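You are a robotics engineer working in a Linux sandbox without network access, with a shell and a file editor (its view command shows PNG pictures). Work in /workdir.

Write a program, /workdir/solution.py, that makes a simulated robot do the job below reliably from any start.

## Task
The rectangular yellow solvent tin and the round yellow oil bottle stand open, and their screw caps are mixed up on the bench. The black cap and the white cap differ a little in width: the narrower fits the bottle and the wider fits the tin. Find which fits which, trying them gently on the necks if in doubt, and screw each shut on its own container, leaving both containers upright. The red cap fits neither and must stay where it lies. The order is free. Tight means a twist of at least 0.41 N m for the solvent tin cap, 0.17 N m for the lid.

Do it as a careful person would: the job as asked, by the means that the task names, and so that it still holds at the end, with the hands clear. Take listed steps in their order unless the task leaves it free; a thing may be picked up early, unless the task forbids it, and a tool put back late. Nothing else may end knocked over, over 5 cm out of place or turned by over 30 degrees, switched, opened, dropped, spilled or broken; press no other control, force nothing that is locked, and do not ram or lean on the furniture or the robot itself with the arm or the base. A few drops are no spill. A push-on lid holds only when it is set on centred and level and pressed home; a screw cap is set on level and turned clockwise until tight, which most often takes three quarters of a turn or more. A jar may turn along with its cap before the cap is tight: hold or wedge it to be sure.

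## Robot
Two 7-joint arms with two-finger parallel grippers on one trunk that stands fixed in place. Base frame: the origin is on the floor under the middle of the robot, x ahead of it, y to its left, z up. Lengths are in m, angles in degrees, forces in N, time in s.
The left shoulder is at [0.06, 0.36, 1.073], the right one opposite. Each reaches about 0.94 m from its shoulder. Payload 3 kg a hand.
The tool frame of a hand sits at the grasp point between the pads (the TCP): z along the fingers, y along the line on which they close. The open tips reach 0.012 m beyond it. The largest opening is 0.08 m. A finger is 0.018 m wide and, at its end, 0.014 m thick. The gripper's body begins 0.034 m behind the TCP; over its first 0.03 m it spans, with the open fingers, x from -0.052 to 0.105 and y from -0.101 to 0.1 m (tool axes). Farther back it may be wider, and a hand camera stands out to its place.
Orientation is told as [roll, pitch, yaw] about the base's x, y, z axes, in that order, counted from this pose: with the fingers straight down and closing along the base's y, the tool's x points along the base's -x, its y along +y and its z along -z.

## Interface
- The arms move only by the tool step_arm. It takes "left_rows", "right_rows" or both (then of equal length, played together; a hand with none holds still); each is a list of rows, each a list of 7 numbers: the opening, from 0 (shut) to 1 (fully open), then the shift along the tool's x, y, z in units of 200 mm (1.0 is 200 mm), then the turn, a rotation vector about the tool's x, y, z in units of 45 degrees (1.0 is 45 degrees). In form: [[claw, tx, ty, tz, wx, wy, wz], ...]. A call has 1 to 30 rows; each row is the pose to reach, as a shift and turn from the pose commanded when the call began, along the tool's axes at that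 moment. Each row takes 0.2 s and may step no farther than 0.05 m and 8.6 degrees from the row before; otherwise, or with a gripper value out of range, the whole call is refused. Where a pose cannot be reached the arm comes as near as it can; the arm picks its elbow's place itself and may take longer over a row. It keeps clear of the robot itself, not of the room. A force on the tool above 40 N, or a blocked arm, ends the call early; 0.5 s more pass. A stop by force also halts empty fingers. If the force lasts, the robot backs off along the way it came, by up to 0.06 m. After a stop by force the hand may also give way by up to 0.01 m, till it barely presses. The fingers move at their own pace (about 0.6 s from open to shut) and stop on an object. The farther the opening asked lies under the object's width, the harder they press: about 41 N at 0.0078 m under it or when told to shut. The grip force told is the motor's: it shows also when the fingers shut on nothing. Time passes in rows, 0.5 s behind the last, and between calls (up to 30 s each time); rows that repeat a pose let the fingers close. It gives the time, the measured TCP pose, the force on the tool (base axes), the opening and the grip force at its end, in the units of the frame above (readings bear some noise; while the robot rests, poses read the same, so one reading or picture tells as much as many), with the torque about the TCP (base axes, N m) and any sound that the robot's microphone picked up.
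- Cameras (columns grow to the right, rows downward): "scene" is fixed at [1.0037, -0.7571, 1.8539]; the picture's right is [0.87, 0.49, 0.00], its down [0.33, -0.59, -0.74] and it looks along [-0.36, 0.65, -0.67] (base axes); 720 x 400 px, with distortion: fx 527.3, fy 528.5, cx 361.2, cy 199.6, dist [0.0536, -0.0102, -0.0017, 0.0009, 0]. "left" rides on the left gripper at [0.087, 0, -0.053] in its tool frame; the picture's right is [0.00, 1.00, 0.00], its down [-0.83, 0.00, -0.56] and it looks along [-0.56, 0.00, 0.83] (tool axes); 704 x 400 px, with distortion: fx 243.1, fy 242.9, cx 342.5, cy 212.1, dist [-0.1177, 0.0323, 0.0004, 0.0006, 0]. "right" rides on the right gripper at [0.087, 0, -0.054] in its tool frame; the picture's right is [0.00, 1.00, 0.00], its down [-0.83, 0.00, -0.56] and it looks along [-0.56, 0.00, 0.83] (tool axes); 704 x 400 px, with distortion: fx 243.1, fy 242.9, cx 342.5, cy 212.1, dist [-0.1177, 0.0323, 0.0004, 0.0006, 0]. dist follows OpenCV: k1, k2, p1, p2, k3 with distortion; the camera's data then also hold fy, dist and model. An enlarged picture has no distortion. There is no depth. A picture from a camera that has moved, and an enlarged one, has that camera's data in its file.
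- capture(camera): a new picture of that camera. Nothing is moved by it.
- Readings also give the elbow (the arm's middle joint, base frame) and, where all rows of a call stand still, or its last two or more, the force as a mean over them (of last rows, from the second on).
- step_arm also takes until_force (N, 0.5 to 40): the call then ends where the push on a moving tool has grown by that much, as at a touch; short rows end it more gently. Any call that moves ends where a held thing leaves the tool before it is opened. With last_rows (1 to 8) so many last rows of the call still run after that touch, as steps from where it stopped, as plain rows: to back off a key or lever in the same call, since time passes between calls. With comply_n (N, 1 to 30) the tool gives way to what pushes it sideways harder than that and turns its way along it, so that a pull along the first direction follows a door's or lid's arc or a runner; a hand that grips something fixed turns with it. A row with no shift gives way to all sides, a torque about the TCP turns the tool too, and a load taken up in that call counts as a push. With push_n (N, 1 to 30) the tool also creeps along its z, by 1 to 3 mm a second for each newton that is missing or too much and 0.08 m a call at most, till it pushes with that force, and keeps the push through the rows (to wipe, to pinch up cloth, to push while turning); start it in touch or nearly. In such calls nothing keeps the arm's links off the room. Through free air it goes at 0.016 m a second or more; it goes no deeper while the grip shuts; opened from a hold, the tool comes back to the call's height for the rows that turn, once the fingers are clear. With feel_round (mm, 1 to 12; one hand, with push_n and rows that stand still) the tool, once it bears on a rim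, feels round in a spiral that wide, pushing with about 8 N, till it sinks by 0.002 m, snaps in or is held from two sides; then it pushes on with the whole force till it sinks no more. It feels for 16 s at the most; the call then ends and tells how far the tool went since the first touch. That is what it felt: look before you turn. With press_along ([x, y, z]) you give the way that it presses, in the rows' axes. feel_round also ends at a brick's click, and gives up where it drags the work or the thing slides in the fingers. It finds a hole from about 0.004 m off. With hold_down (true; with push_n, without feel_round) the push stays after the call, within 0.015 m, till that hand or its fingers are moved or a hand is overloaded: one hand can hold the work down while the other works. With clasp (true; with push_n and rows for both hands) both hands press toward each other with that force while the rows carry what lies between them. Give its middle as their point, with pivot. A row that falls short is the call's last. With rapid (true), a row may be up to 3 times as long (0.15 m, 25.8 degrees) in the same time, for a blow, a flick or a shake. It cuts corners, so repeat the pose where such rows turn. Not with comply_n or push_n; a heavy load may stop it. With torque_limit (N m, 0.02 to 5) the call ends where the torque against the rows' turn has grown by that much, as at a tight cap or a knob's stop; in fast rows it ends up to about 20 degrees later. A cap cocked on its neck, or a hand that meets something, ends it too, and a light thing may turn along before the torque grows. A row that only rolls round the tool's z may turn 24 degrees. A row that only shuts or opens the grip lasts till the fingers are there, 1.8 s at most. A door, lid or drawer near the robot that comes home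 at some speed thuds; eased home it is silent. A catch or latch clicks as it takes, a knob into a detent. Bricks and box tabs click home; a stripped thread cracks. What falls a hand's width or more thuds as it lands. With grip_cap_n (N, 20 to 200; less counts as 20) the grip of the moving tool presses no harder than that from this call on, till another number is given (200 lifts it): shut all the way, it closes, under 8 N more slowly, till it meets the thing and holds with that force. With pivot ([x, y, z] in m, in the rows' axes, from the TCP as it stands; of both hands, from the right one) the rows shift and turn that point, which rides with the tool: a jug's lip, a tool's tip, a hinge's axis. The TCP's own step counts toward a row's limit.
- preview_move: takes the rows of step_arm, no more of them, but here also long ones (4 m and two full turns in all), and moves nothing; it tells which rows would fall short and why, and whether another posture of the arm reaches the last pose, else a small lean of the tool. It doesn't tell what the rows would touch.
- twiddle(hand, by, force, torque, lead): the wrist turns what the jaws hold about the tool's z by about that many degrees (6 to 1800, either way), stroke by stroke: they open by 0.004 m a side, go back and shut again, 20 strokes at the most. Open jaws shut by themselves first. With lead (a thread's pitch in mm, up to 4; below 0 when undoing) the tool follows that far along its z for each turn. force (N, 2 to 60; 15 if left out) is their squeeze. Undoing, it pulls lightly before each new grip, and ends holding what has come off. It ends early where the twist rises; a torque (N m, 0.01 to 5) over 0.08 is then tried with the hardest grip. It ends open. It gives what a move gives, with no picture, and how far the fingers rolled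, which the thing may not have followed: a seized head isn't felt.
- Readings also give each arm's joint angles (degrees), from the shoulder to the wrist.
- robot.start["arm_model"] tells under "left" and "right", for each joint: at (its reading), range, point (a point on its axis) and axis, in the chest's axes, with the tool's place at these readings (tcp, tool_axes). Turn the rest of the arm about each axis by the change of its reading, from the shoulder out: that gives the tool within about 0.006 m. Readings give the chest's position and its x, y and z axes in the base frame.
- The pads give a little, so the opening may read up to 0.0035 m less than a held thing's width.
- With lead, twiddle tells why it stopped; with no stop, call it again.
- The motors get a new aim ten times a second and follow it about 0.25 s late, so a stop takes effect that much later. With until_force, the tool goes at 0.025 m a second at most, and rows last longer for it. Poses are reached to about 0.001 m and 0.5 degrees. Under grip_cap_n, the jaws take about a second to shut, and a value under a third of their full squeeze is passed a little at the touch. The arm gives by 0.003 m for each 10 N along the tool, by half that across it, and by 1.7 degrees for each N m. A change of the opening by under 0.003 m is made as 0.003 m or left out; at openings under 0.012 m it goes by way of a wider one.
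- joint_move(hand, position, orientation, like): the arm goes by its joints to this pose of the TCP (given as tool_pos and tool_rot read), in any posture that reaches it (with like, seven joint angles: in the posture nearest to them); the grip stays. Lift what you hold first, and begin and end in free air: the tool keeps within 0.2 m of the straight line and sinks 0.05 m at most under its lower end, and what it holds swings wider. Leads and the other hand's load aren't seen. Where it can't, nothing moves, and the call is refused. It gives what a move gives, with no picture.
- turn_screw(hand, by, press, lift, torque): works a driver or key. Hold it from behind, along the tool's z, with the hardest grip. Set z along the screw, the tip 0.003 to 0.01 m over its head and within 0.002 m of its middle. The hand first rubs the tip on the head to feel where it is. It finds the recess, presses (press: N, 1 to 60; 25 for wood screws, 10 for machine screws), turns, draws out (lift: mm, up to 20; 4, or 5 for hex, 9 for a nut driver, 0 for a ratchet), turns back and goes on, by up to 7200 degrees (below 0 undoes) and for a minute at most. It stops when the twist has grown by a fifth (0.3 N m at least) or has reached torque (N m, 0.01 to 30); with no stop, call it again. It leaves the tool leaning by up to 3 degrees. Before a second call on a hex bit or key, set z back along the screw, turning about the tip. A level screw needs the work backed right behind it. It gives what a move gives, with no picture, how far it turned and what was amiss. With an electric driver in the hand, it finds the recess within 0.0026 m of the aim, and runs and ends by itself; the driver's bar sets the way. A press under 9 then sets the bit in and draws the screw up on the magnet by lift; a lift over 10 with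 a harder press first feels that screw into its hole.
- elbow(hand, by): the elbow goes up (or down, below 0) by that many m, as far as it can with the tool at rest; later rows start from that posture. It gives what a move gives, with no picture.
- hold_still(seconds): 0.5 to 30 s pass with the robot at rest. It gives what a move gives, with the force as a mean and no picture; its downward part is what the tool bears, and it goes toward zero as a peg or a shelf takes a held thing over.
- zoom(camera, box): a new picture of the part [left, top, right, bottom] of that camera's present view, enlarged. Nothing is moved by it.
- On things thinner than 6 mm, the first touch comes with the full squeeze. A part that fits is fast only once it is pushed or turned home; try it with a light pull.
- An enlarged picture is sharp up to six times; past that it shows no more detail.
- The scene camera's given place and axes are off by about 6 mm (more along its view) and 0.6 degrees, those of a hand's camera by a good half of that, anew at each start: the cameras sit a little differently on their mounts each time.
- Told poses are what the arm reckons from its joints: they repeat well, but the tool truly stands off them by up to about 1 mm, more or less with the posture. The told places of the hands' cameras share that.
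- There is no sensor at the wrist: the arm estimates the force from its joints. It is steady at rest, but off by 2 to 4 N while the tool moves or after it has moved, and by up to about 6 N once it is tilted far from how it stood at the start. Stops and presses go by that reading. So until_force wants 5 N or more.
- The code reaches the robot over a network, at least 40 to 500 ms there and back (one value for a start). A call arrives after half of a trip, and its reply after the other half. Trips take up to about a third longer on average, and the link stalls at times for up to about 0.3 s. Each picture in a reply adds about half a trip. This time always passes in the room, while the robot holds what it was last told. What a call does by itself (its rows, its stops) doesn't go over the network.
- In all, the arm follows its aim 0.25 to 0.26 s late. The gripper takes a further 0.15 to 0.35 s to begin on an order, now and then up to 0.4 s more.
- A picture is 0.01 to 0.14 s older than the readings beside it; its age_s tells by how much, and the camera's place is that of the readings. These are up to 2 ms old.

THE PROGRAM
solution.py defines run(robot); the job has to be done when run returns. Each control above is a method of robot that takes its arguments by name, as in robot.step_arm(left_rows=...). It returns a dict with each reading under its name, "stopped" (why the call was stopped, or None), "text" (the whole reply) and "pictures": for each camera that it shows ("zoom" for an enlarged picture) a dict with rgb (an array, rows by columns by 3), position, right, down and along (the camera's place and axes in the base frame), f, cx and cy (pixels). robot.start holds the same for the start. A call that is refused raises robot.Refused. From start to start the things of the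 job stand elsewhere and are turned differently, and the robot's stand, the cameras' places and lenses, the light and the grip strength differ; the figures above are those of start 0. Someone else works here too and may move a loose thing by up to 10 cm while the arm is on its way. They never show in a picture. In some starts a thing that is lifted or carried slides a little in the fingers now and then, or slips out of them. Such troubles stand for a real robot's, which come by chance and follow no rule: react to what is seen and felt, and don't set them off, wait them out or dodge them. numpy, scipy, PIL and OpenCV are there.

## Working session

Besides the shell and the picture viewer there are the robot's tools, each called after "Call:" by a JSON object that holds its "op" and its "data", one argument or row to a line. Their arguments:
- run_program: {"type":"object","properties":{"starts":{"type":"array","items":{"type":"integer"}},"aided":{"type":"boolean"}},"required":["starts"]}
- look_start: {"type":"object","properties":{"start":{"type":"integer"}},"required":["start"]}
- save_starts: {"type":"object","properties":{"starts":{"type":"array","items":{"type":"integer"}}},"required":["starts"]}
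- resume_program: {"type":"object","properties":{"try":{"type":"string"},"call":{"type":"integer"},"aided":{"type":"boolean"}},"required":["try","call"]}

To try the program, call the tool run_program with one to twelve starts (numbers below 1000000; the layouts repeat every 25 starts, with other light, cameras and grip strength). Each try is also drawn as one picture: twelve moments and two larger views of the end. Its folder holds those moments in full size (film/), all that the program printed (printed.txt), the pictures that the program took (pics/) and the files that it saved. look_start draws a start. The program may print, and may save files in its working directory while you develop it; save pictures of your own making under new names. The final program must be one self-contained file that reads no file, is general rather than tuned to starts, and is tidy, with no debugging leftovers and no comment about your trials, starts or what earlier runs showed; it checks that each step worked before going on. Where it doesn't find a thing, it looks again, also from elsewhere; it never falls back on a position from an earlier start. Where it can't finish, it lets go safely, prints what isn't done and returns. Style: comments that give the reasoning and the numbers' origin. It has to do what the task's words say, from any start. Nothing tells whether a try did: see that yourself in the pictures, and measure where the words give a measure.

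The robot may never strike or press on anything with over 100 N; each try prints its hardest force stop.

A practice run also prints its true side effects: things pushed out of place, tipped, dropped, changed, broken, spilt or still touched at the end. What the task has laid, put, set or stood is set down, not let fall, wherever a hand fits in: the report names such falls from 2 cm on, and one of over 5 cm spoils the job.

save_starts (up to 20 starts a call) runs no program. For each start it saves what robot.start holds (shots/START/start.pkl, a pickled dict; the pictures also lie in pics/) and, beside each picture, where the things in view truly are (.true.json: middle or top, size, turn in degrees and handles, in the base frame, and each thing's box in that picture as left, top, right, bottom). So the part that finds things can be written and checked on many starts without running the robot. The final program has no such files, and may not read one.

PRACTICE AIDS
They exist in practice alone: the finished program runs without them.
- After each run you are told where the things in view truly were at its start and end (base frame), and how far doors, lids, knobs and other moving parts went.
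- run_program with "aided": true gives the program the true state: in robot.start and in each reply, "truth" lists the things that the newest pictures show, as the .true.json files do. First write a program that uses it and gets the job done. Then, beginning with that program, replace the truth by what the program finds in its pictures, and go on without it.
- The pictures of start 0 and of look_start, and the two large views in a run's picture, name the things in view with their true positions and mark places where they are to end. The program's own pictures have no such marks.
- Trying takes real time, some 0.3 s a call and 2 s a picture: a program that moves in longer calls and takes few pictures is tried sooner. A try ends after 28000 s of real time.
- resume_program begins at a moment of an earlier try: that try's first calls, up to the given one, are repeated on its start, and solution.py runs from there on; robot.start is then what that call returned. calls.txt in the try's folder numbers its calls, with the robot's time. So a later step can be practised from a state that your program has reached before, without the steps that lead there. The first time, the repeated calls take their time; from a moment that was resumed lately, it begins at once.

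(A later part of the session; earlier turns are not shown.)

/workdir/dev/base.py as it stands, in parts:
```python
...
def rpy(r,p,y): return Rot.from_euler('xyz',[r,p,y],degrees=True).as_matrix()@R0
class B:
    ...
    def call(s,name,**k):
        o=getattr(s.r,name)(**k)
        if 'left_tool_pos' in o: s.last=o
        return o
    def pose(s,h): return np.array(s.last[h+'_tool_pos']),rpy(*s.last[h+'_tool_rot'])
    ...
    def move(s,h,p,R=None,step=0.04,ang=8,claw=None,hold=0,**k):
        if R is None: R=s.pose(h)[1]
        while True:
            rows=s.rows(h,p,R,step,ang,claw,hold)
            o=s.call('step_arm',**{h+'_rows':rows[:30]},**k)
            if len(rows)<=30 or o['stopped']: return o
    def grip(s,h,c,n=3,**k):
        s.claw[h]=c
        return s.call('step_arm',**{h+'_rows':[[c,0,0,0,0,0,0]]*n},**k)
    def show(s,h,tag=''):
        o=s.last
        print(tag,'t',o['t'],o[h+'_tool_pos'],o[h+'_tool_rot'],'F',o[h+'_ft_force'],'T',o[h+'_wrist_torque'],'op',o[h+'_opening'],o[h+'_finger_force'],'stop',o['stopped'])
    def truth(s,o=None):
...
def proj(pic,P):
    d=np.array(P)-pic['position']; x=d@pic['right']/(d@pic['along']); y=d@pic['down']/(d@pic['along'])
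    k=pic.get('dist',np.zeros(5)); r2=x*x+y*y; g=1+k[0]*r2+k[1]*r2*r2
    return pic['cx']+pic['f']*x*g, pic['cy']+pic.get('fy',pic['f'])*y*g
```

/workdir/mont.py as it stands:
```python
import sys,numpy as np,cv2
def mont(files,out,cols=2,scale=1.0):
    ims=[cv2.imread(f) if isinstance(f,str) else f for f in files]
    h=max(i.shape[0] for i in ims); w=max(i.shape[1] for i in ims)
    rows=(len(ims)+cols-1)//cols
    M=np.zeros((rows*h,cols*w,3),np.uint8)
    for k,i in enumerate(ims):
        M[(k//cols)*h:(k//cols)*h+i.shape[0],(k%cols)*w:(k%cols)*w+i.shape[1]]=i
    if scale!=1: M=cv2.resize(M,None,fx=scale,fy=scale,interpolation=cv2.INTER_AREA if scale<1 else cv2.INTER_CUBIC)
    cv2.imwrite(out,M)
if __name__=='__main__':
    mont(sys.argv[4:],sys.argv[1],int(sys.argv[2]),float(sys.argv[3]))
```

View /workdir/v/a.png

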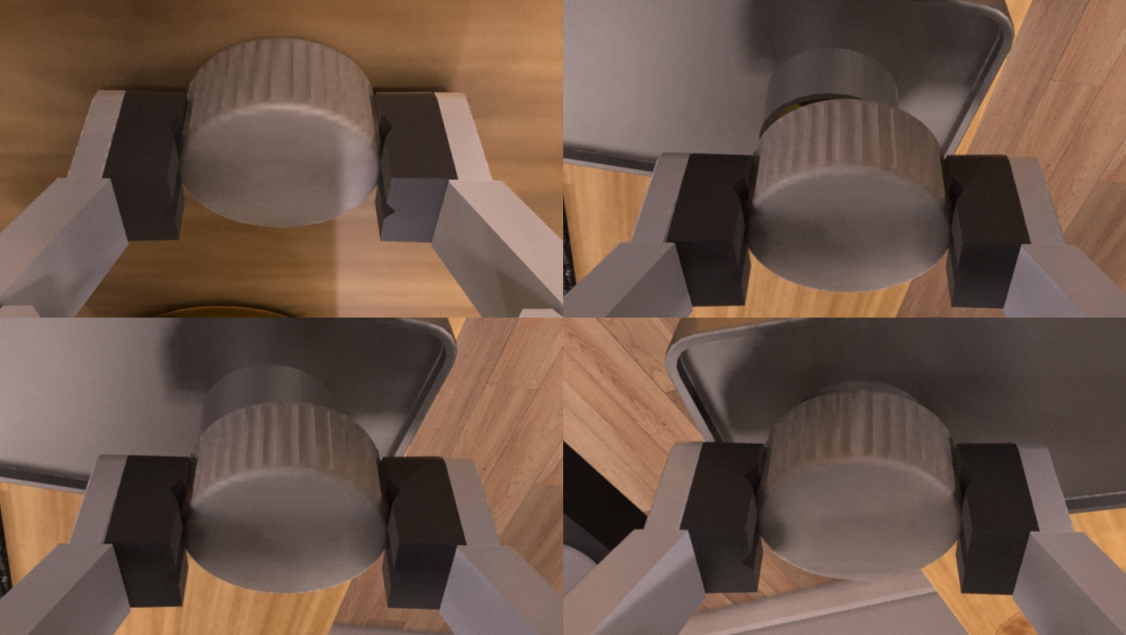

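```bash
cd /workdir; cat >> dev/base.py <<'E'
def T(o,name,w=None):
    for t in o['truth']:
        if t['name']==name and (w is None or abs(t['size'][0]-w)<0.001): return t
def tr(o,*names):
    for t in o.get('truth',[]):
        if 'size' in t and any(n in t['name'] for n in names) and abs(t['size'][0]-0.035)>0.0005 : print('      ',t['name'][-8:],t['centre'],'yaw',t['yaw'],'tilt',t['tilt'],t['foot_top_z'])
def zoomat(b,cam,P,half):
    pic=b.r.capture(camera=cam)['pictures'][cam]
    u,v=proj(pic,P)
    return b.r.zoom(camera=cam,box=[int(u-half*1.76),int(v-half),int(u+half*1.76),int(v+half)])
def fine(b,h,p,R):
    for i in range(2): b.move(h,p,R,hold=2)
E
sed -i "s/'stop',o\['stopped'\])/'stop',(o['stopped'] or '')[:110])/" dev/base.py
cat > dev/e2.py <<'E'
def run(robot):
    b=B(robot); h='right'
    cap=T(robot.start,'solvent tin cap'); tin=T(robot.start,'yellow solvent tin')
    c=np.array(cap['centre']); a=np.radians(tin['yaw']); n=np.array(tin['centre'])[:2]-0.0275*np.array([np.cos(a),np.sin(a)])
    b.move('left',[0.5,0.35,1.25])
    R=rpy(0,0,0)
    b.move(h,[c[0],c[1],1.1],R,claw=0.7); b.move(h,[c[0],c[1],0.92],R); fine(b,h,[c[0],c[1],0.875],R); b.show(h,'at cap')
    b.grip(h,0,4); b.show(h,'gripped')
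    b.move(h,[c[0],c[1],1.1],R); b.show(h,'lifted')
    R=rpy(0,0,170)
    b.move(h,[n[0],n[1],1.1],rpy(0,0,90)); b.move(h,[n[0],n[1],1.1],R); fine(b,h,[n[0],n[1],1.063],R); b.show(h,'over')
    o=zoomat(b,h,[n[0],n[1],1.045],60); tr(o,'tin')
    o=b.move(h,[n[0],n[1],1.04],R,step=0.001,until_force=6); b.show(h,'down'); print(o['text'][-300:])
    o=zoomat(b,h,[n[0],n[1],1.045],60); tr(o,'tin')
    o=b.call('step_arm',right_rows=[[0,0,0,0,0,0,0] for k in range(1,7)],push_n=20); b.show(h,'push'); 
    for i in range(16):
        o=b.call('step_arm',right_rows=[[0,0,0,0,0,0,k*4/45] for k in range(1,6)],push_n=20,torque_limit=0.6); b.show(h,'turn'); 
        tr(robot.capture(camera=h),'tin') if i%2==0 else 0
        if o['stopped']: break
    print(o['text'][-400:])
    o=zoomat(b,h,[n[0],n[1],1.045],60); tr(o,'tin')
E
cat dev/base.py dev/e2.py > solution.py
```

```text
(no output)
```

Call:
{"op": "run_program", "data": {
  "starts": [12],
  "aided": true
}}

```text
start 12: the program ran to its end; ended at 62 s after 42 calls; force stops 1, the hardest at 40 N; side effects: solvent tin/cap is still touched; picture: runs/005_start12/film.png
truly, at the start (base frame, m): yellow solvent tin middle [0.684, 0.033, 0.951], turned -4.0 degrees; lemon oil bottle middle [0.756, -0.286, 0.934], turned -72.0 degrees; lid middle [0.65, 0.149, 0.868], turned -90.0 degrees; solvent tin cap middle [0.65, -0.271, 0.867], turned -90.0 degrees; small glass jar middle [0.66, -0.4, 0.895], turned -90.0 degrees; lid middle [0.62, -0.071, 0.871], turned -90.0 degrees
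truly, at the end (base frame, m): yellow solvent tin middle [0.681, 0.015, 0.952], turned -34.0 degrees; lemon oil bottle middle [0.756, -0.286, 0.934], turned -72.0 degrees; solvent tin cap middle [0.658, 0.031, 1.042], turned 155.0 degrees; lid middle [0.62, -0.071, 0.871], turned -90.0 degrees; lid middle [0.65, 0.149, 0.868], turned -90.0 degrees; brown canvas cloth middle [0.898, 0.223, 0.866], its own corners [[0.866, 0.305, 0.866], [0.85, 0.155, 0.866], [0.928, 0.143, 0.866], [0.942, 0.291, 0.866]], 100% lying open; guitar body middle [1.033, 0.141, 0.893], turned -90.0 degrees
truly, parts that move: top tool chest drawer slides from 0 (shut) to 375 (open) mm: 0 at the start, 0 to 0 on the way, 0 at the end; second tool chest drawer slides from 0 (shut) to 375 (open) mm: 0 at the start, 0 to 0 on the way, 0 at the end; third tool chest drawer slides from 0 (shut) to 375 (open) mm: 0 at the start, 0 to 0 on the way, 0 at the end; fourth tool chest drawer slides from 0 (shut) to 375 (open) mm: 0 at the start, 0 to 0 on the way, 0 at the end
57, 1.0512] [-0.2, -0.7, 50.5] F [-3.0, 0.7, 17.6] T [0.0, -0.12, 0.09] op 0.0322 33.0 stop 
turn t 43.4 [0.6562, 0.0359, 1.0509] [0.0, -0.6, 30.3] F [-3.2, -1.5, 19.0] T [0.16, -0.01, 0.1] op 0.0322 33.2 stop 
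       vent tin [0.684, 0.034, 0.951] yaw -4.0 tilt 0 [0.86, 1.043]
        tin cap [0.657, 0.036, 1.043] yaw -60.0 tilt 0 [1.036, 1.05]
turn t 45.7 [0.6563, 0.036, 1.0507] [0.2, -0.5, 10.1] F [-3.0, -0.1, 18.5] T [-0.04, -0.05, -0.08] op 0.0322 32.8 stop 
turn t 47.9 [0.6562, 0.0361, 1.0504] [0.3, -0.5, -9.7] F [-1.8, -0.8, 19.6] T [0.08, 0.08, 0.03] op 0.0322 32.9 stop 
       vent tin [0.684, 0.034, 0.951] yaw -4.0 tilt 0 [0.86, 1.043]
        tin cap [0.657, 0.036, 1.042] yaw -101.0 tilt 0 [1.035, 1.049]
turn t 50.3 [0.6564, 0.0363, 1.0502] [0.3, -0.3, -29.7] F [-3.7, -1.9, 18.4] T [0.02, -0.18, 0.12] op 0.0322 33.5 stop 
turn t 52.1 [0.6566, 0.0364, 1.05] [0.3, 0.0, -49.8] F [-2.5, -0.9, 19.0] T [-0.04, 0.13, 0.1] op 0.0322 33.0 stop 
       vent tin [0.684, 0.034, 0.951] yaw -4.0 tilt 0 [0.86, 1.043]
        tin cap [0.657, 0.036, 1.042] yaw -141.0 tilt 0 [1.035, 1.049]
turn t 54.5 [0.6568, 0.0365, 1.0498] [0.3, 0.4, -69.7] F [-2.3, -0.9, 20.8] T [0.35, -0.22, 0.04] op 0.0322 32.4 stop 
turn t 56.8 [0.657, 0.0356, 1.0497] [0.2, 0.3, -89.1] F [-2.9, -2.7, 20.9] T [0.22, -0.2, 0.46] op 0.0322 33.1 stop 
       vent tin [0.684, 0.03, 0.951] yaw -9.0 tilt 0 [0.86, 1.043]
        tin cap [0.657, 0.035, 1.042] yaw -180.0 tilt 0 [1.035, 1.049]
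turn t 59.2 [0.6571, 0.0337, 1.0495] [0.0, 0.4, -109.5] F [-1.7, -3.8, 17.5] T [0.12, -0.06, 0.3] op 0.0322 32.9 stop 
turn t 60.5 [0.6586, 0.031, 1.0493] [-0.1, 0.6, -115.0] F [-2.7, 0.5, 3.5] T [0.03, -0.29, 0.04] op 0.0322 33.1 stop stopped in row 3 (right hand): the force on the tool passed its limit at 40 N (the readings are from after the
       vent tin [0.681, 0.015, 0.952] yaw -34.0 tilt 0 [0.86, 1.043]
        tin cap [0.658, 0.031, 1.042] yaw 155.0 tilt 0 [1.035, 1.049]
 by 0.0 m and 2.0 degrees)
right joints allow a turn about the tool's z of: [0.0, -340.0]
chest position: [0.0, 0.0, 1.0729]
chest axes: [[1.0, 0.0001, 0.0], [-0.0001, 1.0, 0.0001], [0.0, -0.0001, 1.0]]
stops so far: 1, the hardest at 40 N
stopped in row 3 (right hand): the force on the tool passed its limit at 40 N (the readings are from after the stop); the commanded pose is now the measured one
       vent tin [0.681, 0.015, 0.952] yaw -34.0 tilt 0 [0.86, 1.043]
        tin cap [0.658, 0.031, 1.042] yaw 155.0 tilt 0 [1.035, 1.049]
```

```bash
cd /workdir; d=$(ls -d runs/* | tail -1); cat $d/printed.txt | cut -c1-260; python3 mont.py v/a.png 3 0.7 $d/pics/*zoom*.png
```

```text
at cap t 8.8 [0.6497, -0.2712, 0.8754] [0.0, -0.1, 0.0] F [0.3, -0.5, 0.4] T [0.19, -0.08, 0.08] op 0.0561 0.0 stop 
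gripped t 10.9 [0.6498, -0.2713, 0.8755] [0.0, 0.2, 0.0] F [-0.2, -2.0, 0.4] T [0.3, -0.18, 0.06] op 0.0322 33.1 stop 
lifted t 12.9 [0.6493, -0.2712, 1.1] [0.0, 0.2, 0.0] F [-1.3, -2.1, 0.4] T [0.31, -0.07, -0.02] op 0.0322 33.1 stop 
over t 22.1 [0.6561, 0.0349, 1.0632] [0.0, 0.1, 170.0] F [-0.1, -1.1, 0.4] T [0.23, 0.15, 0.05] op 0.0322 32.4 stop 
       vent tin [0.684, 0.033, 0.951] yaw -4.0 tilt 0 [0.86, 1.043]
        tin cap [0.655, 0.035, 1.055] yaw 80.0 tilt 0 [1.048, 1.062]
down t 25.8 [0.6563, 0.0351, 1.0584] [-0.1, 0.0, 170.0] F [0.0, -1.2, 1.8] T [0.28, 0.07, 0.16] op 0.0322 33.2 stop stopped in row 9 (right hand): the force on the tool changed by as much as was asked; the commanded pose now l
t the tool's z of: [260.0, -90.0]
chest position: [0.0001, 0.0001, 1.0729]
chest axes: [[1.0, 0.0, 0.0], [0.0, 1.0, 0.0], [0.0, 0.0, 1.0]]
stopped in row 9 (right hand): the force on the tool changed by as much as was asked; the commanded pose now lies on the row's line, as far along as the tool got
       vent tin [0.684, 0.033, 0.951] yaw -4.0 tilt 0 [0.86, 1.043]
        tin cap [0.656, 0.035, 1.05] yaw 80.0 tilt 0 [1.043, 1.057]
push t 28.9 [0.6568, 0.0356, 1.0527] [-0.3, 0.4, 170.0] F [0.0, -1.3, 18.7] T [0.2, -0.15, 0.15] op 0.0322 32.8 stop 
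turn t 30.8 [0.6568, 0.0354, 1.0525] [-0.3, 0.4, 150.5] F [-1.0, -2.6, 19.9] T [0.1, -0.05, 0.09] op 0.0322 32.8 stop 
       vent tin [0.683, 0.033, 0.951] yaw -4.0 tilt 0 [0.86, 1.043]
        tin cap [0.656, 0.035, 1.044] yaw 60.0 tilt 0 [1.037, 1.051]
turn t 33.1 [0.6567, 0.0353, 1.0523] [-0.3, 0.1, 130.1] F [-4.1, -3.8, 21.0] T [0.05, 0.11, 0.21] op 0.0322 32.6 stop 
turn t 34.9 [0.6564, 0.0353, 1.052] [-0.3, -0.2, 110.4] F [-5.3, -3.9, 19.7] T [0.18, -0.19, 0.08] op 0.0322 33.0 stop 
       vent tin [0.683, 0.033, 0.951] yaw -4.0 tilt 0 [0.86, 1.043]
        tin cap [0.656, 0.036, 1.044] yaw 20.0 tilt 0 [1.037, 1.051]
turn t 37.3 [0.6563, 0.0353, 1.0518] [-0.5, -0.5, 90.3] F [-4.6, -2.1, 21.5] T [-0.01, -0.05, 0.12] op 0.0322 33.8 stop 
turn t 39.2 [0.6562, 0.0355, 1.0515] [-0.5, -0.5, 70.1] F [-4.6, -2.7, 17.5] T [0.19, -0.13, 0.21] op 0.0322 33.1 stop 
       vent tin [0.684, 0.034, 0.951] yaw -4.0 tilt 0 [0.86, 1.043]
        tin cap [0.656, 0.036, 1.043] yaw -21.0 tilt 0 [1.036, 1.05]
turn t 41.5 [0.6563, 0.0357, 1.0512] [-0.2, -0.7, 50.5] F [-3.0, 0.7, 17.6] T [0.0, -0.12, 0.09] op 0.0322 33.0 stop 
turn t 43.4 [0.6562, 0.0359, 1.0509] [0.0, -0.6, 30.3] F [-3.2, -1.5, 19.0] T [0.16, -0.01, 0.1] op 0.0322 33.2 stop 
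       vent tin [0.684, 0.034, 0.951] yaw -4.0 tilt 0 [0.86, 1.043]
        tin cap [0.657, 0.036, 1.043] yaw -60.0 tilt 0 [1.036, 1.05]
turn t 45.7 [0.6563, 0.036, 1.0507] [0.2, -0.5, 10.1] F [-3.0, -0.1, 18.5] T [-0.04, -0.05, -0.08] op 0.0322 32.8 stop 
turn t 47.9 [0.6562, 0.0361, 1.0504] [0.3, -0.5, -9.7] F [-1.8, -0.8, 19.6] T [0.08, 0.08, 0.03] op 0.0322 32.9 stop 
       vent tin [0.684, 0.034, 0.951] yaw -4.0 tilt 0 [0.86, 1.043]
        tin cap [0.657, 0.036, 1.042] yaw -101.0 tilt 0 [1.035, 1.049]
turn t 50.3 [0.6564, 0.0363, 1.0502] [0.3, -0.3, -29.7] F [-3.7, -1.9, 18.4] T [0.02, -0.18, 0.12] op 0.0322 33.5 stop 
turn t 52.1 [0.6566, 0.0364, 1.05] [0.3, 0.0, -49.8] F [-2.5, -0.9, 19.0] T [-0.04, 0.13, 0.1] op 0.0322 33.0 stop 
       vent tin [0.684, 0.034, 0.951] yaw -4.0 tilt 0 [0.86, 1.043]
        tin cap [0.657, 0.036, 1.042] yaw -141.0 tilt 0 [1.035, 1.049]
turn t 54.5 [0.6568, 0.0365, 1.0498] [0.3, 0.4, -69.7] F [-2.3, -0.9, 20.8] T [0.35, -0.22, 0.04] op 0.0322 32.4 stop 
turn t 56.8 [0.657, 0.0356, 1.0497] [0.2, 0.3, -89.1] F [-2.9, -2.7, 20.9] T [0.22, -0.2, 0.46] op 0.0322 33.1 stop 
       vent tin [0.684, 0.03, 0.951] yaw -9.0 tilt 0 [0.86, 1.043]
        tin cap [0.657, 0.035, 1.042] yaw -180.0 tilt 0 [1.035, 1.049]
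turn t 59.2 [0.6571, 0.0337, 1.0495] [0.0, 0.4, -109.5] F [-1.7, -3.8, 17.5] T [0.12, -0.06, 0.3] op 0.0322 32.9 stop 
turn t 60.5 [0.6586, 0.031, 1.0493] [-0.1, 0.6, -115.0] F [-2.7, 0.5, 3.5] T [0.03, -0.29, 0.04] op 0.0322 33.1 stop stopped in row 3 (right hand): the force on the tool passed its limit at 40 N (the readings are from after the
       vent tin [0.681, 0.015, 0.952] yaw -34.0 tilt 0 [0.86, 1.043]
        tin cap [0.658, 0.031, 1.042] yaw 155.0 tilt 0 [1.035, 1.049]
 by 0.0 m and 2.0 degrees)
right joints allow a turn about the tool's z of: [0.0, -340.0]
chest position: [0.0, 0.0, 1.0729]
chest axes: [[1.0, 0.0001, 0.0], [-0.0001, 1.0, 0.0001], [0.0, -0.0001, 1.0]]
stops so far: 1, the hardest at 40 N
stopped in row 3 (right hand): the force on the tool passed its limit at 40 N (the readings are from after the stop); the commanded pose is now the measured one
       vent tin [0.681, 0.015, 0.952] yaw -34.0 tilt 0 [0.86, 1.043]
        tin cap [0.658, 0.031, 1.042] yaw 155.0 tilt 0 [1.035, 1.049]
```

```bash
cd /workdir; cat > dev/e3.py <<'E'
def run(robot):
    b=B(robot)
    b.move('right',[0.5,-0.2,1.15],rpy(0,0,0),claw=0.45)
    for i in range(6):
        o=b.call('hold_still',seconds=[0.5,0.5,0.5,3,3,3][i]); b.show('right','still')
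    print(o['text'])
    for yaw in (20,40,20,0,-20,-40,-20,0):
        b.move('right',[0.5,-0.2,1.15],rpy(0,0,yaw),ang=4); b.show('right','mv')
        o=b.call('hold_still',seconds=2); b.show('right','  still')
    # left camera looks along -y
    z=np.array([0,-np.cos(np.radians(34.3)),-np.sin(np.radians(34.3))]); y=np.array([1.,0,0]); x=np.cross(y,z)
    R=np.c_[x,y,z]
    if x[2]>0: R=np.c_[-x,-y,z]
    cam=np.array([0.5,0.2,1.21]); p=cam-R@np.array([0.087,0,-0.053])
    b.move('left',[0.5,0.3,1.25]); b.move('left',p,R); b.show('left')
    for yaw in (0,90,180):
        b.move('right',[0.5,-0.2,1.15],rpy(0,0,yaw/2+1)); fine(b,'right',[0.5,-0.2,1.15],rpy(0,0,yaw)); b.show('right')
        zoomat(b,'left',[0.5,-0.2,1.215],58)
        zoomat(b,'left',[0.45,-0.2,1.30],115)
E
cat dev/base.py dev/e3.py > solution.py
```

```text
(no output)
```

Call:
{"op": "run_program", "data": {
  "starts": [5]
}}

```text
start 5: the program ran to its end; ended at 69 s after 46 calls; force stops 0; side effects: none; picture: runs/006_start5/film.png
truly, at the start (base frame, m): yellow solvent tin middle [0.811, 0.15, 0.951], turned 64.0 degrees; lemon oil bottle middle [0.867, 0.023, 0.934], turned 53.0 degrees; solvent tin cap middle [0.75, -0.134, 0.867], turned -90.0 degrees
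truly, at the end (base frame, m): yellow solvent tin middle [0.811, 0.15, 0.951], turned 64.0 degrees; lemon oil bottle middle [0.867, 0.023, 0.934], turned 53.0 degrees; solvent tin cap middle [0.75, -0.134, 0.867], turned -90.0 degrees; lid middle [0.72, 0.066, 0.871], turned -90.0 degrees; small glass jar middle [0.76, -0.45, 0.895], turned -90.0 degrees
24.6, 2.8, 72.0, 17.9]
right_elbow: [0.046, -0.3499, 1.3989]
chest position: [0.0001, 0.0, 1.0729]
chest axes: [[1.0, 0.0, 0.0], [0.0, 1.0, 0.0], [0.0, 0.0, 1.0]]
mv t 16.9 [0.4999, -0.1996, 1.1496] [-0.4, -0.1, 20.2] F [-1.1, -0.3, 1.0] T [0.01, 0.11, 0.07] op 0.0364 0.1 stop 
  still t 19.5 [0.5001, -0.1998, 1.1496] [-0.4, -0.2, 20.1] F [-0.7, -0.5, 1.1] T [0.03, 0.15, 0.07] op 0.0364 0.1 stop 
mv t 21.0 [0.5003, -0.2001, 1.1506] [0.2, 0.1, 40.2] F [-0.3, -1.2, 0.7] T [0.22, 0.11, -0.13] op 0.0364 0.0 stop 
  still t 23.6 [0.5001, -0.2001, 1.1505] [0.2, 0.1, 40.1] F [-1.1, -1.1, 0.0] T [0.18, 0.02, -0.15] op 0.0364 0.0 stop 
mv t 25.4 [0.5002, -0.2, 1.1495] [0.2, 0.1, 19.9] F [-0.1, -0.6, 1.0] T [0.03, 0.24, -0.01] op 0.0364 0.1 stop 
  still t 28.0 [0.5003, -0.2001, 1.1495] [0.2, 0.1, 20.0] F [0.1, -0.7, 1.0] T [0.04, 0.26, -0.01] op 0.0364 0.1 stop 
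mv t 29.7 [0.4997, -0.2003, 1.1499] [0.2, -0.3, -0.2] F [-0.7, -0.9, 1.6] T [0.02, 0.04, 0.14] op 0.0364 0.1 stop 
  still t 32.3 [0.4997, -0.2003, 1.1499] [0.2, -0.3, -0.1] F [-0.6, -1.1, 1.6] T [0.04, 0.05, 0.13] op 0.0364 0.1 stop 
mv t 33.9 [0.4997, -0.1999, 1.1506] [-0.4, -0.1, -19.9] F [0.0, -1.0, 0.6] T [0.13, 0.15, -0.08] op 0.0364 0.0 stop 
  still t 36.5 [0.4997, -0.1999, 1.1505] [-0.4, -0.1, -19.8] F [0.0, -0.9, 0.7] T [0.11, 0.14, -0.09] op 0.0364 0.0 stop 
mv t 38.2 [0.4998, -0.2002, 1.1501] [0.1, 0.3, -40.3] F [-1.5, -1.8, 1.5] T [0.21, 0.11, -0.03] op 0.0364 0.1 stop 
  still t 40.8 [0.4996, -0.2003, 1.1499] [0.1, 0.3, -40.2] F [-2.2, -1.6, 1.0] T [0.14, 0.07, 0.01] op 0.0364 0.1 stop 
mv t 42.6 [0.5004, -0.1995, 1.1499] [-0.2, 0.0, -19.8] F [-0.7, -1.2, 0.2] T [0.04, -0.05, 0.05] op 0.0364 0.1 stop 
  still t 45.2 [0.5004, -0.1996, 1.1499] [-0.2, 0.0, -20.0] F [-0.6, -1.0, 0.3] T [0.04, -0.04, 0.05] op 0.0364 0.1 stop 
mv t 46.9 [0.5003, -0.1995, 1.1499] [0.0, -0.3, 0.2] F [-0.7, -1.5, 0.7] T [0.03, 0.02, 0.07] op 0.0364 0.1 stop 
  still t 49.5 [0.5003, -0.1995, 1.1499] [0.0, -0.3, 0.1] F [-0.6, -1.2, 0.8] T [-0.01, 0.03, 0.09] op 0.0364 0.1 stop 
 t 53.7 [0.5005, 0.1071, 1.2515] [0.4, -55.7, -90.4] F [0.4, 0.2, -0.7] T [-0.09, 0.09, 0.09] op 0.0801 0.1 stop 
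 t 56.8 [0.4995, -0.2001, 1.1503] [0.3, -0.1, -0.3] F [-0.9, -1.9, 0.7] T [0.23, 0.13, 0.06] op 0.0364 0.0 stop 
 t 62.4 [0.5002, -0.2001, 1.1497] [-0.1, 0.0, 90.0] F [-0.6, -1.1, 0.1] T [0.05, 0.09, 0.14] op 0.0364 0.0 stop 
 t 68.2 [0.5, -0.2, 1.1502] [-0.1, -0.2, -179.7] F [-1.0, -0.6, 0.4] T [0.08, 0.05, -0.01] op 0.0364 0.1 stop
```

```bash
cd /workdir; d=$(ls -d runs/* | tail -1); cat $d/printed.txt | cut -c1-200 | grep -v -e ^left_ -e ^chest; python3 mont.py v/a.png 2 1 $d/pics/*zoom*.png
```

```text
still t 2.2 [0.5, -0.2, 1.1502] [0.1, 0.2, -0.2] F [0.2, -0.5, 0.1] T [0.05, 0.29, 0.04] op 0.0364 0.1 stop 
still t 3.3 [0.5, -0.2, 1.1503] [0.1, 0.2, -0.2] F [0.2, -0.6, 0.3] T [0.06, 0.29, 0.04] op 0.0364 0.0 stop 
still t 4.4 [0.5, -0.2, 1.1502] [0.1, 0.2, -0.2] F [0.0, -0.6, 0.3] T [0.06, 0.27, 0.04] op 0.0364 0.1 stop 
still t 8.0 [0.5, -0.2, 1.1502] [0.1, 0.2, -0.2] F [0.0, -0.6, 0.4] T [0.07, 0.27, 0.05] op 0.0364 0.0 stop 
still t 11.6 [0.5, -0.2, 1.1502] [0.1, 0.2, -0.2] F [0.3, -0.7, 0.3] T [0.07, 0.31, 0.04] op 0.0364 0.0 stop 
still t 15.1 [0.5, -0.2, 1.1503] [0.1, 0.2, -0.2] F [-0.1, -0.7, 0.1] T [0.07, 0.26, 0.05] op 0.0364 0.1 stop 
t: 15.1
right_tool_pos: [0.5, -0.2, 1.1503]
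right_tool_rot: [0.1, 0.2, -0.2]
right_ft_force: [-0.1, -0.7, 0.1]
right_mean force: [0.14, -0.65, 0.27]
right_wrist_torque: [0.07, 0.26, 0.05]
right_opening: 0.0364
right_finger_force: 0.1
right_joint angles: [10.3, -16.6, 8.6, 124.6, 2.8, 72.0, 17.9]
right_elbow: [0.046, -0.3499, 1.3989]
mv t 16.9 [0.4999, -0.1996, 1.1496] [-0.4, -0.1, 20.2] F [-1.1, -0.3, 1.0] T [0.01, 0.11, 0.07] op 0.0364 0.1 stop 
  still t 19.5 [0.5001, -0.1998, 1.1496] [-0.4, -0.2, 20.1] F [-0.7, -0.5, 1.1] T [0.03, 0.15, 0.07] op 0.0364 0.1 stop 
mv t 21.0 [0.5003, -0.2001, 1.1506] [0.2, 0.1, 40.2] F [-0.3, -1.2, 0.7] T [0.22, 0.11, -0.13] op 0.0364 0.0 stop 
  still t 23.6 [0.5001, -0.2001, 1.1505] [0.2, 0.1, 40.1] F [-1.1, -1.1, 0.0] T [0.18, 0.02, -0.15] op 0.0364 0.0 stop 
mv t 25.4 [0.5002, -0.2, 1.1495] [0.2, 0.1, 19.9] F [-0.1, -0.6, 1.0] T [0.03, 0.24, -0.01] op 0.0364 0.1 stop 
  still t 28.0 [0.5003, -0.2001, 1.1495] [0.2, 0.1, 20.0] F [0.1, -0.7, 1.0] T [0.04, 0.26, -0.01] op 0.0364 0.1 stop 
mv t 29.7 [0.4997, -0.2003, 1.1499] [0.2, -0.3, -0.2] F [-0.7, -0.9, 1.6] T [0.02, 0.04, 0.14] op 0.0364 0.1 stop 
  still t 32.3 [0.4997, -0.2003, 1.1499] [0.2, -0.3, -0.1] F [-0.6, -1.1, 1.6] T [0.04, 0.05, 0.13] op 0.0364 0.1 stop 
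mv t 33.9 [0.4997, -0.1999, 1.1506] [-0.4, -0.1, -19.9] F [0.0, -1.0, 0.6] T [0.13, 0.15, -0.08] op 0.0364 0.0 stop 
  still t 36.5 [0.4997, -0.1999, 1.1505] [-0.4, -0.1, -19.8] F [0.0, -0.9, 0.7] T [0.11, 0.14, -0.09] op 0.0364 0.0 stop 
mv t 38.2 [0.4998, -0.2002, 1.1501] [0.1, 0.3, -40.3] F [-1.5, -1.8, 1.5] T [0.21, 0.11, -0.03] op 0.0364 0.1 stop 
  still t 40.8 [0.4996, -0.2003, 1.1499] [0.1, 0.3, -40.2] F [-2.2, -1.6, 1.0] T [0.14, 0.07, 0.01] op 0.0364 0.1 stop 
mv t 42.6 [0.5004, -0.1995, 1.1499] [-0.2, 0.0, -19.8] F [-0.7, -1.2, 0.2] T [0.04, -0.05, 0.05] op 0.0364 0.1 stop 
  still t 45.2 [0.5004, -0.1996, 1.1499] [-0.2, 0.0, -20.0] F [-0.6, -1.0, 0.3] T [0.04, -0.04, 0.05] op 0.0364 0.1 stop 
mv t 46.9 [0.5003, -0.1995, 1.1499] [0.0, -0.3, 0.2] F [-0.7, -1.5, 0.7] T [0.03, 0.02, 0.07] op 0.0364 0.1 stop 
  still t 49.5 [0.5003, -0.1995, 1.1499] [0.0, -0.3, 0.1] F [-0.6, -1.2, 0.8] T [-0.01, 0.03, 0.09] op 0.0364 0.1 stop 
 t 53.7 [0.5005, 0.1071, 1.2515] [0.4, -55.7, -90.4] F [0.4, 0.2, -0.7] T [-0.09, 0.09, 0.09] op 0.0801 0.1 stop 
 t 56.8 [0.4995, -0.2001, 1.1503] [0.3, -0.1, -0.3] F [-0.9, -1.9, 0.7] T [0.23, 0.13, 0.06] op 0.0364 0.0 stop 
 t 62.4 [0.5002, -0.2001, 1.1497] [-0.1, 0.0, 90.0] F [-0.6, -1.1, 0.1] T [0.05, 0.09, 0.14] op 0.0364 0.0 stop 
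 t 68.2 [0.5, -0.2, 1.1502] [-0.1, -0.2, -179.7] F [-1.0, -0.6, 0.4] T [0.08, 0.05, -0.01] op 0.0364 0.1 stop 
```

View /workdir/v/a.png

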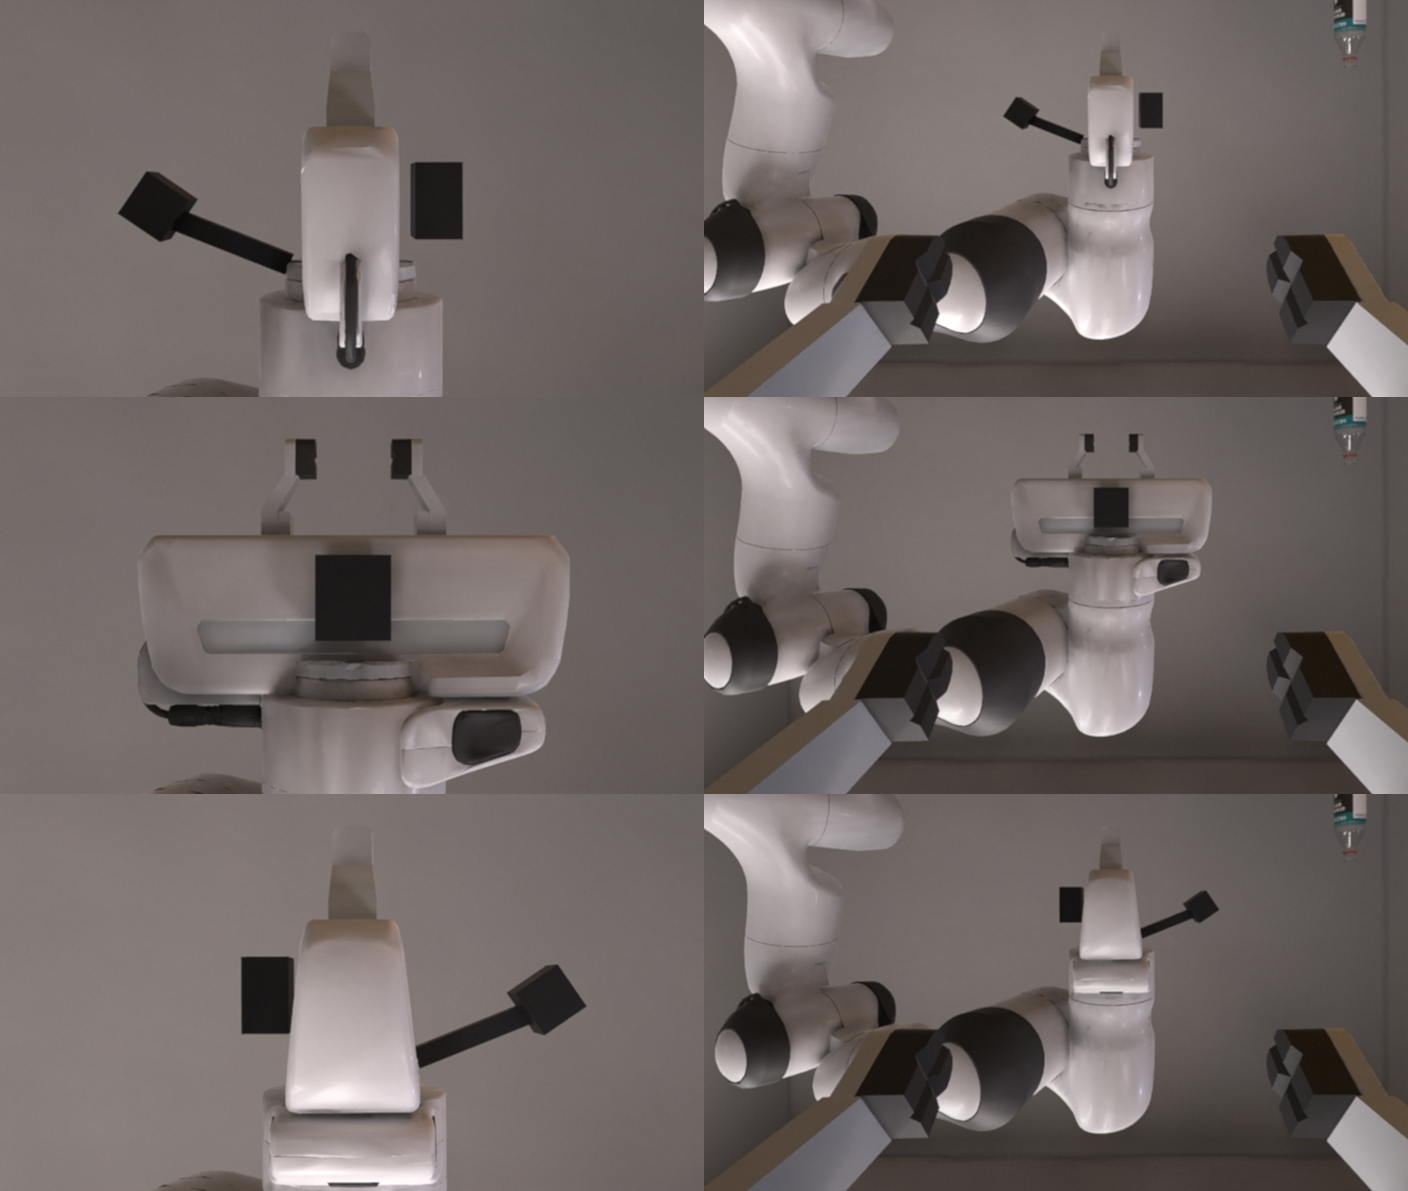

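```bash
cd /workdir; cat >> dev/base.py <<'E'
def room(b,h):
    q=b.last[h+'_joint angles'][6]
    return (119-q, q+209) if h=='right' else (q+209,119-q)   # cw, ccw
def turnrows(c,deg,step):
    n=int(np.ceil(abs(deg)/step)); return [[c,0,0,0,0,0,deg*k/n/45] for k in range(1,n+1)]
def pick(b,h,c):
    R=rpy(0,0,0); p=b.pose(h)[0]
    b.move(h,[p[0],p[1],1.12]); b.move(h,[c[0],c[1],1.12],R,claw=0.7); b.move(h,[c[0],c[1],0.92],R); fine(b,h,[c[0],c[1],0.875],R)
    b.grip(h,0,4); b.show(h,'gripped'); b.move(h,[c[0],c[1],1.12],R)
def spin(b,h,deg):
    while abs(deg)>1:
        d=np.clip(deg,-200,200); b.call('step_arm',**{h+'_rows':turnrows(b.claw[h],d,15)}); deg-=d
E
cat > dev/e4.py <<'E'
def run(robot):
    b=B(robot); h='right'
    tin=T(robot.start,'yellow solvent tin'); bot=T(robot.start,'lemon oil bottle')
    a=np.radians(tin['yaw']); nt=np.array(tin['centre'])[:2]-0.0275*np.array([np.cos(a),np.sin(a)])
    b.move('left',[0.4,0.45,1.25])
    for c,n,top,nm in [(T(robot.start,'lid',0.03)['centre'],bot['centre'],1.008,('bottle','lid')),(T(robot.start,'solvent tin cap')['centre'],nt,1.043,('tin',))]:
        pick(b,h,c)
        b.move(h,[n[0],n[1],1.12]); spin(b,h,-(room(b,h)[1]-12)); yaw=b.last[h+'_tool_rot'][2]; R=rpy(0,0,yaw)
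        fine(b,h,[n[0],n[1],top+0.02],R); b.show(h,'over')
        o=b.move(h,[n[0],n[1],top],R,step=0.001,until_force=6); b.show(h,'down')
        o=b.call('step_arm',right_rows=[[0,0,0,0,0,0,0] for k in range(1,7)],push_n=12); b.show(h,'push'); 
        tr(robot.capture(camera=h),*nm)
        o=b.call('step_arm',right_rows=turnrows(0,150,10),push_n=12,torque_limit=0.3); b.show(h,'run')
        tr(robot.capture(camera=h),*nm)
        b.grip(h,0.55,4); spin(b,h,-150); b.grip(h,0,4)
        o=b.call('step_arm',right_rows=[[0,0,0,0,0,0,0] for k in range(1,7)],push_n=30); b.show(h,'push'); 
        for i in range(20):
            o=b.call('step_arm',right_rows=turnrows(0,10,3.4),push_n=30); b.show(h,'turn'); 
            if i%4==3:
                o=robot.capture(camera=h); tr(o,*nm)
            if o['stopped']: break
            if 'tin' in nm and i>=13: break
        b.grip(h,0.6,4); p=b.pose(h)[0]; b.move(h,[p[0],p[1],1.12]); spin(b,h,b.last[h+'_tool_rot'][2])
E
cat dev/base.py dev/e4.py > solution.py
```

```text
(no output)
```

Call:
{"op": "run_program", "data": {
  "starts": [12],
  "aided": true
}}

```text
start 12: the program ran to its end; ended at 150 s after 84 calls; force stops 4, the hardest at 48 N; side effects: none; picture: runs/007_start12/film.png
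truly, at the start (base frame, m): yellow solvent tin middle [0.684, 0.033, 0.951], turned -4.0 degrees; lemon oil bottle middle [0.756, -0.286, 0.934], turned -72.0 degrees; lid middle [0.65, 0.149, 0.868], turned -90.0 degrees; solvent tin cap middle [0.65, -0.271, 0.867], turned -90.0 degrees; small glass jar middle [0.66, -0.4, 0.895], turned -90.0 degrees; lid middle [0.62, -0.071, 0.871], turned -90.0 degrees
truly, at the end (base frame, m): yellow solvent tin middle [0.657, 0.032, 0.951], turned -54.0 degrees; lemon oil bottle middle [0.75, -0.291, 0.934], turned 103.0 degrees; solvent tin cap middle [0.661, 0.029, 1.04], turned -142.0 degrees; lid middle [0.62, -0.071, 0.871], turned -90.0 degrees; lid middle [0.65, 0.149, 0.868], turned -90.0 degrees; brown canvas cloth middle [0.898, 0.223, 0.866], its own corners [[0.866, 0.305, 0.866], [0.85, 0.155, 0.866], [0.928, 0.143, 0.866], [0.942, 0.291, 0.866]], 100% lying open; guitar body middle [1.033, 0.141, 0.893], turned -90.0 degrees
truly, parts that move: top tool chest drawer slides from 0 (shut) to 375 (open) mm: 0 at the start, 0 to 0 on the way, 0 at the end; second tool chest drawer slides from 0 (shut) to 375 (open) mm: 0 at the start, 0 to 0 on the way, 0 at the end; soldering station switch turns from -14 (shut) to 14 (open) degrees: -14 at the start, -14 to -14 on the way, -14 at the end; heat dial turns from 0 (shut) to 240 (open) degrees: 0 at the start, 0 to 0 on the way, 0 at the end
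.05] yaw 143.0 tilt 0 [1.043, 1.057]
run t 112.0 [0.6569, 0.0352, 1.0607] [0.0, -0.5, 82.3] F [-2.1, -2.0, 12.5] T [0.28, -0.02, 0.04] op 0.0322 32.9 stop 
       vent tin [0.677, 0.033, 0.954] yaw -18.0 tilt 7 [0.86, 1.049]
        tin cap [0.657, 0.035, 1.053] yaw -7.0 tilt 2 [1.045, 1.06]
push t 122.0 [0.6564, 0.0361, 1.0511] [0.7, 0.9, -128.0] F [-5.9, -3.7, 30.1] T [0.34, -0.3, 0.14] op 0.0332 33.4 stop 
turn t 123.4 [0.6585, 0.036, 1.051] [0.6, 1.1, -137.8] F [-0.5, -4.2, 29.6] T [0.12, -0.47, 0.14] op 0.0332 32.6 stop 
turn t 124.8 [0.6591, 0.0355, 1.0486] [0.1, 1.2, -147.6] F [2.2, -0.7, 26.6] T [0.32, -0.2, 0.17] op 0.0325 31.2 stop 
turn t 126.3 [0.6593, 0.0353, 1.0478] [-0.1, 1.2, -157.7] F [1.2, -1.4, 29.4] T [0.43, -0.12, 0.01] op 0.0322 29.3 stop 
turn t 127.7 [0.6594, 0.0348, 1.0464] [-0.2, 1.3, -167.6] F [2.0, -2.7, 28.4] T [0.2, -0.27, 0.16] op 0.0319 28.7 stop 
       vent tin [0.675, 0.022, 0.951] yaw -19.0 tilt 0 [0.86, 1.043]
        tin cap [0.665, 0.035, 1.045] yaw -42.0 tilt 23 [1.03, 1.061]
turn t 129.7 [0.6601, 0.0336, 1.0463] [-0.1, 1.2, -177.6] F [2.5, -3.7, 27.6] T [0.22, -0.22, 0.15] op 0.0319 29.2 stop 
turn t 131.1 [0.6603, 0.0328, 1.0465] [-0.2, 1.3, 172.3] F [1.5, -6.2, 29.8] T [0.08, -0.38, 0.19] op 0.0319 28.4 stop 
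turn t 132.5 [0.6601, 0.0326, 1.0466] [-0.6, 1.1, 162.4] F [2.0, -7.7, 30.3] T [0.23, -0.24, 0.11] op 0.0319 28.0 stop 
turn t 134.1 [0.6593, 0.0334, 1.0461] [-0.5, 1.0, 152.3] F [1.9, -4.6, 29.9] T [0.0, -0.3, 0.09] op 0.0319 28.9 stop 
       vent tin [0.665, 0.022, 0.951] yaw -31.0 tilt 0 [0.86, 1.043]
        tin cap [0.664, 0.03, 1.045] yaw -82.0 tilt 23 [1.03, 1.061]
turn t 136.0 [0.6596, 0.034, 1.0461] [-0.4, 1.1, 142.6] F [4.0, -3.2, 28.3] T [-0.09, 0.01, 0.14] op 0.0319 28.6 stop 
turn t 137.5 [0.6591, 0.0331, 1.0459] [-0.5, 0.9, 132.6] F [-1.5, -6.7, 29.9] T [-0.12, -0.2, 0.23] op 0.0319 28.8 stop 
turn t 139.0 [0.6593, 0.0348, 1.046] [-0.7, 0.6, 122.4] F [2.2, -4.4, 31.6] T [0.08, 0.15, 0.11] op 0.0319 28.7 stop 
turn t 140.4 [0.6587, 0.0327, 1.0461] [-0.5, 0.4, 112.6] F [-0.7, -7.2, 30.4] T [-0.2, 0.31, 0.31] op 0.0319 28.2 stop 
       vent tin [0.658, 0.027, 0.951] yaw -46.0 tilt 0 [0.86, 1.043]
        tin cap [0.661, 0.027, 1.045] yaw -121.0 tilt 22 [1.03, 1.06]
turn t 142.3 [0.659, 0.033, 1.046] [-0.3, 0.2, 102.4] F [-1.2, -6.1, 30.6] T [-0.13, 0.14, 0.45] op 0.0319 28.5 stop 
turn t 143.8 [0.6595, 0.0336, 1.046] [-0.3, 0.1, 92.5] F [0.6, -6.1, 28.7] T [0.13, 0.21, 0.26] op 0.0319 28.6 stop
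```

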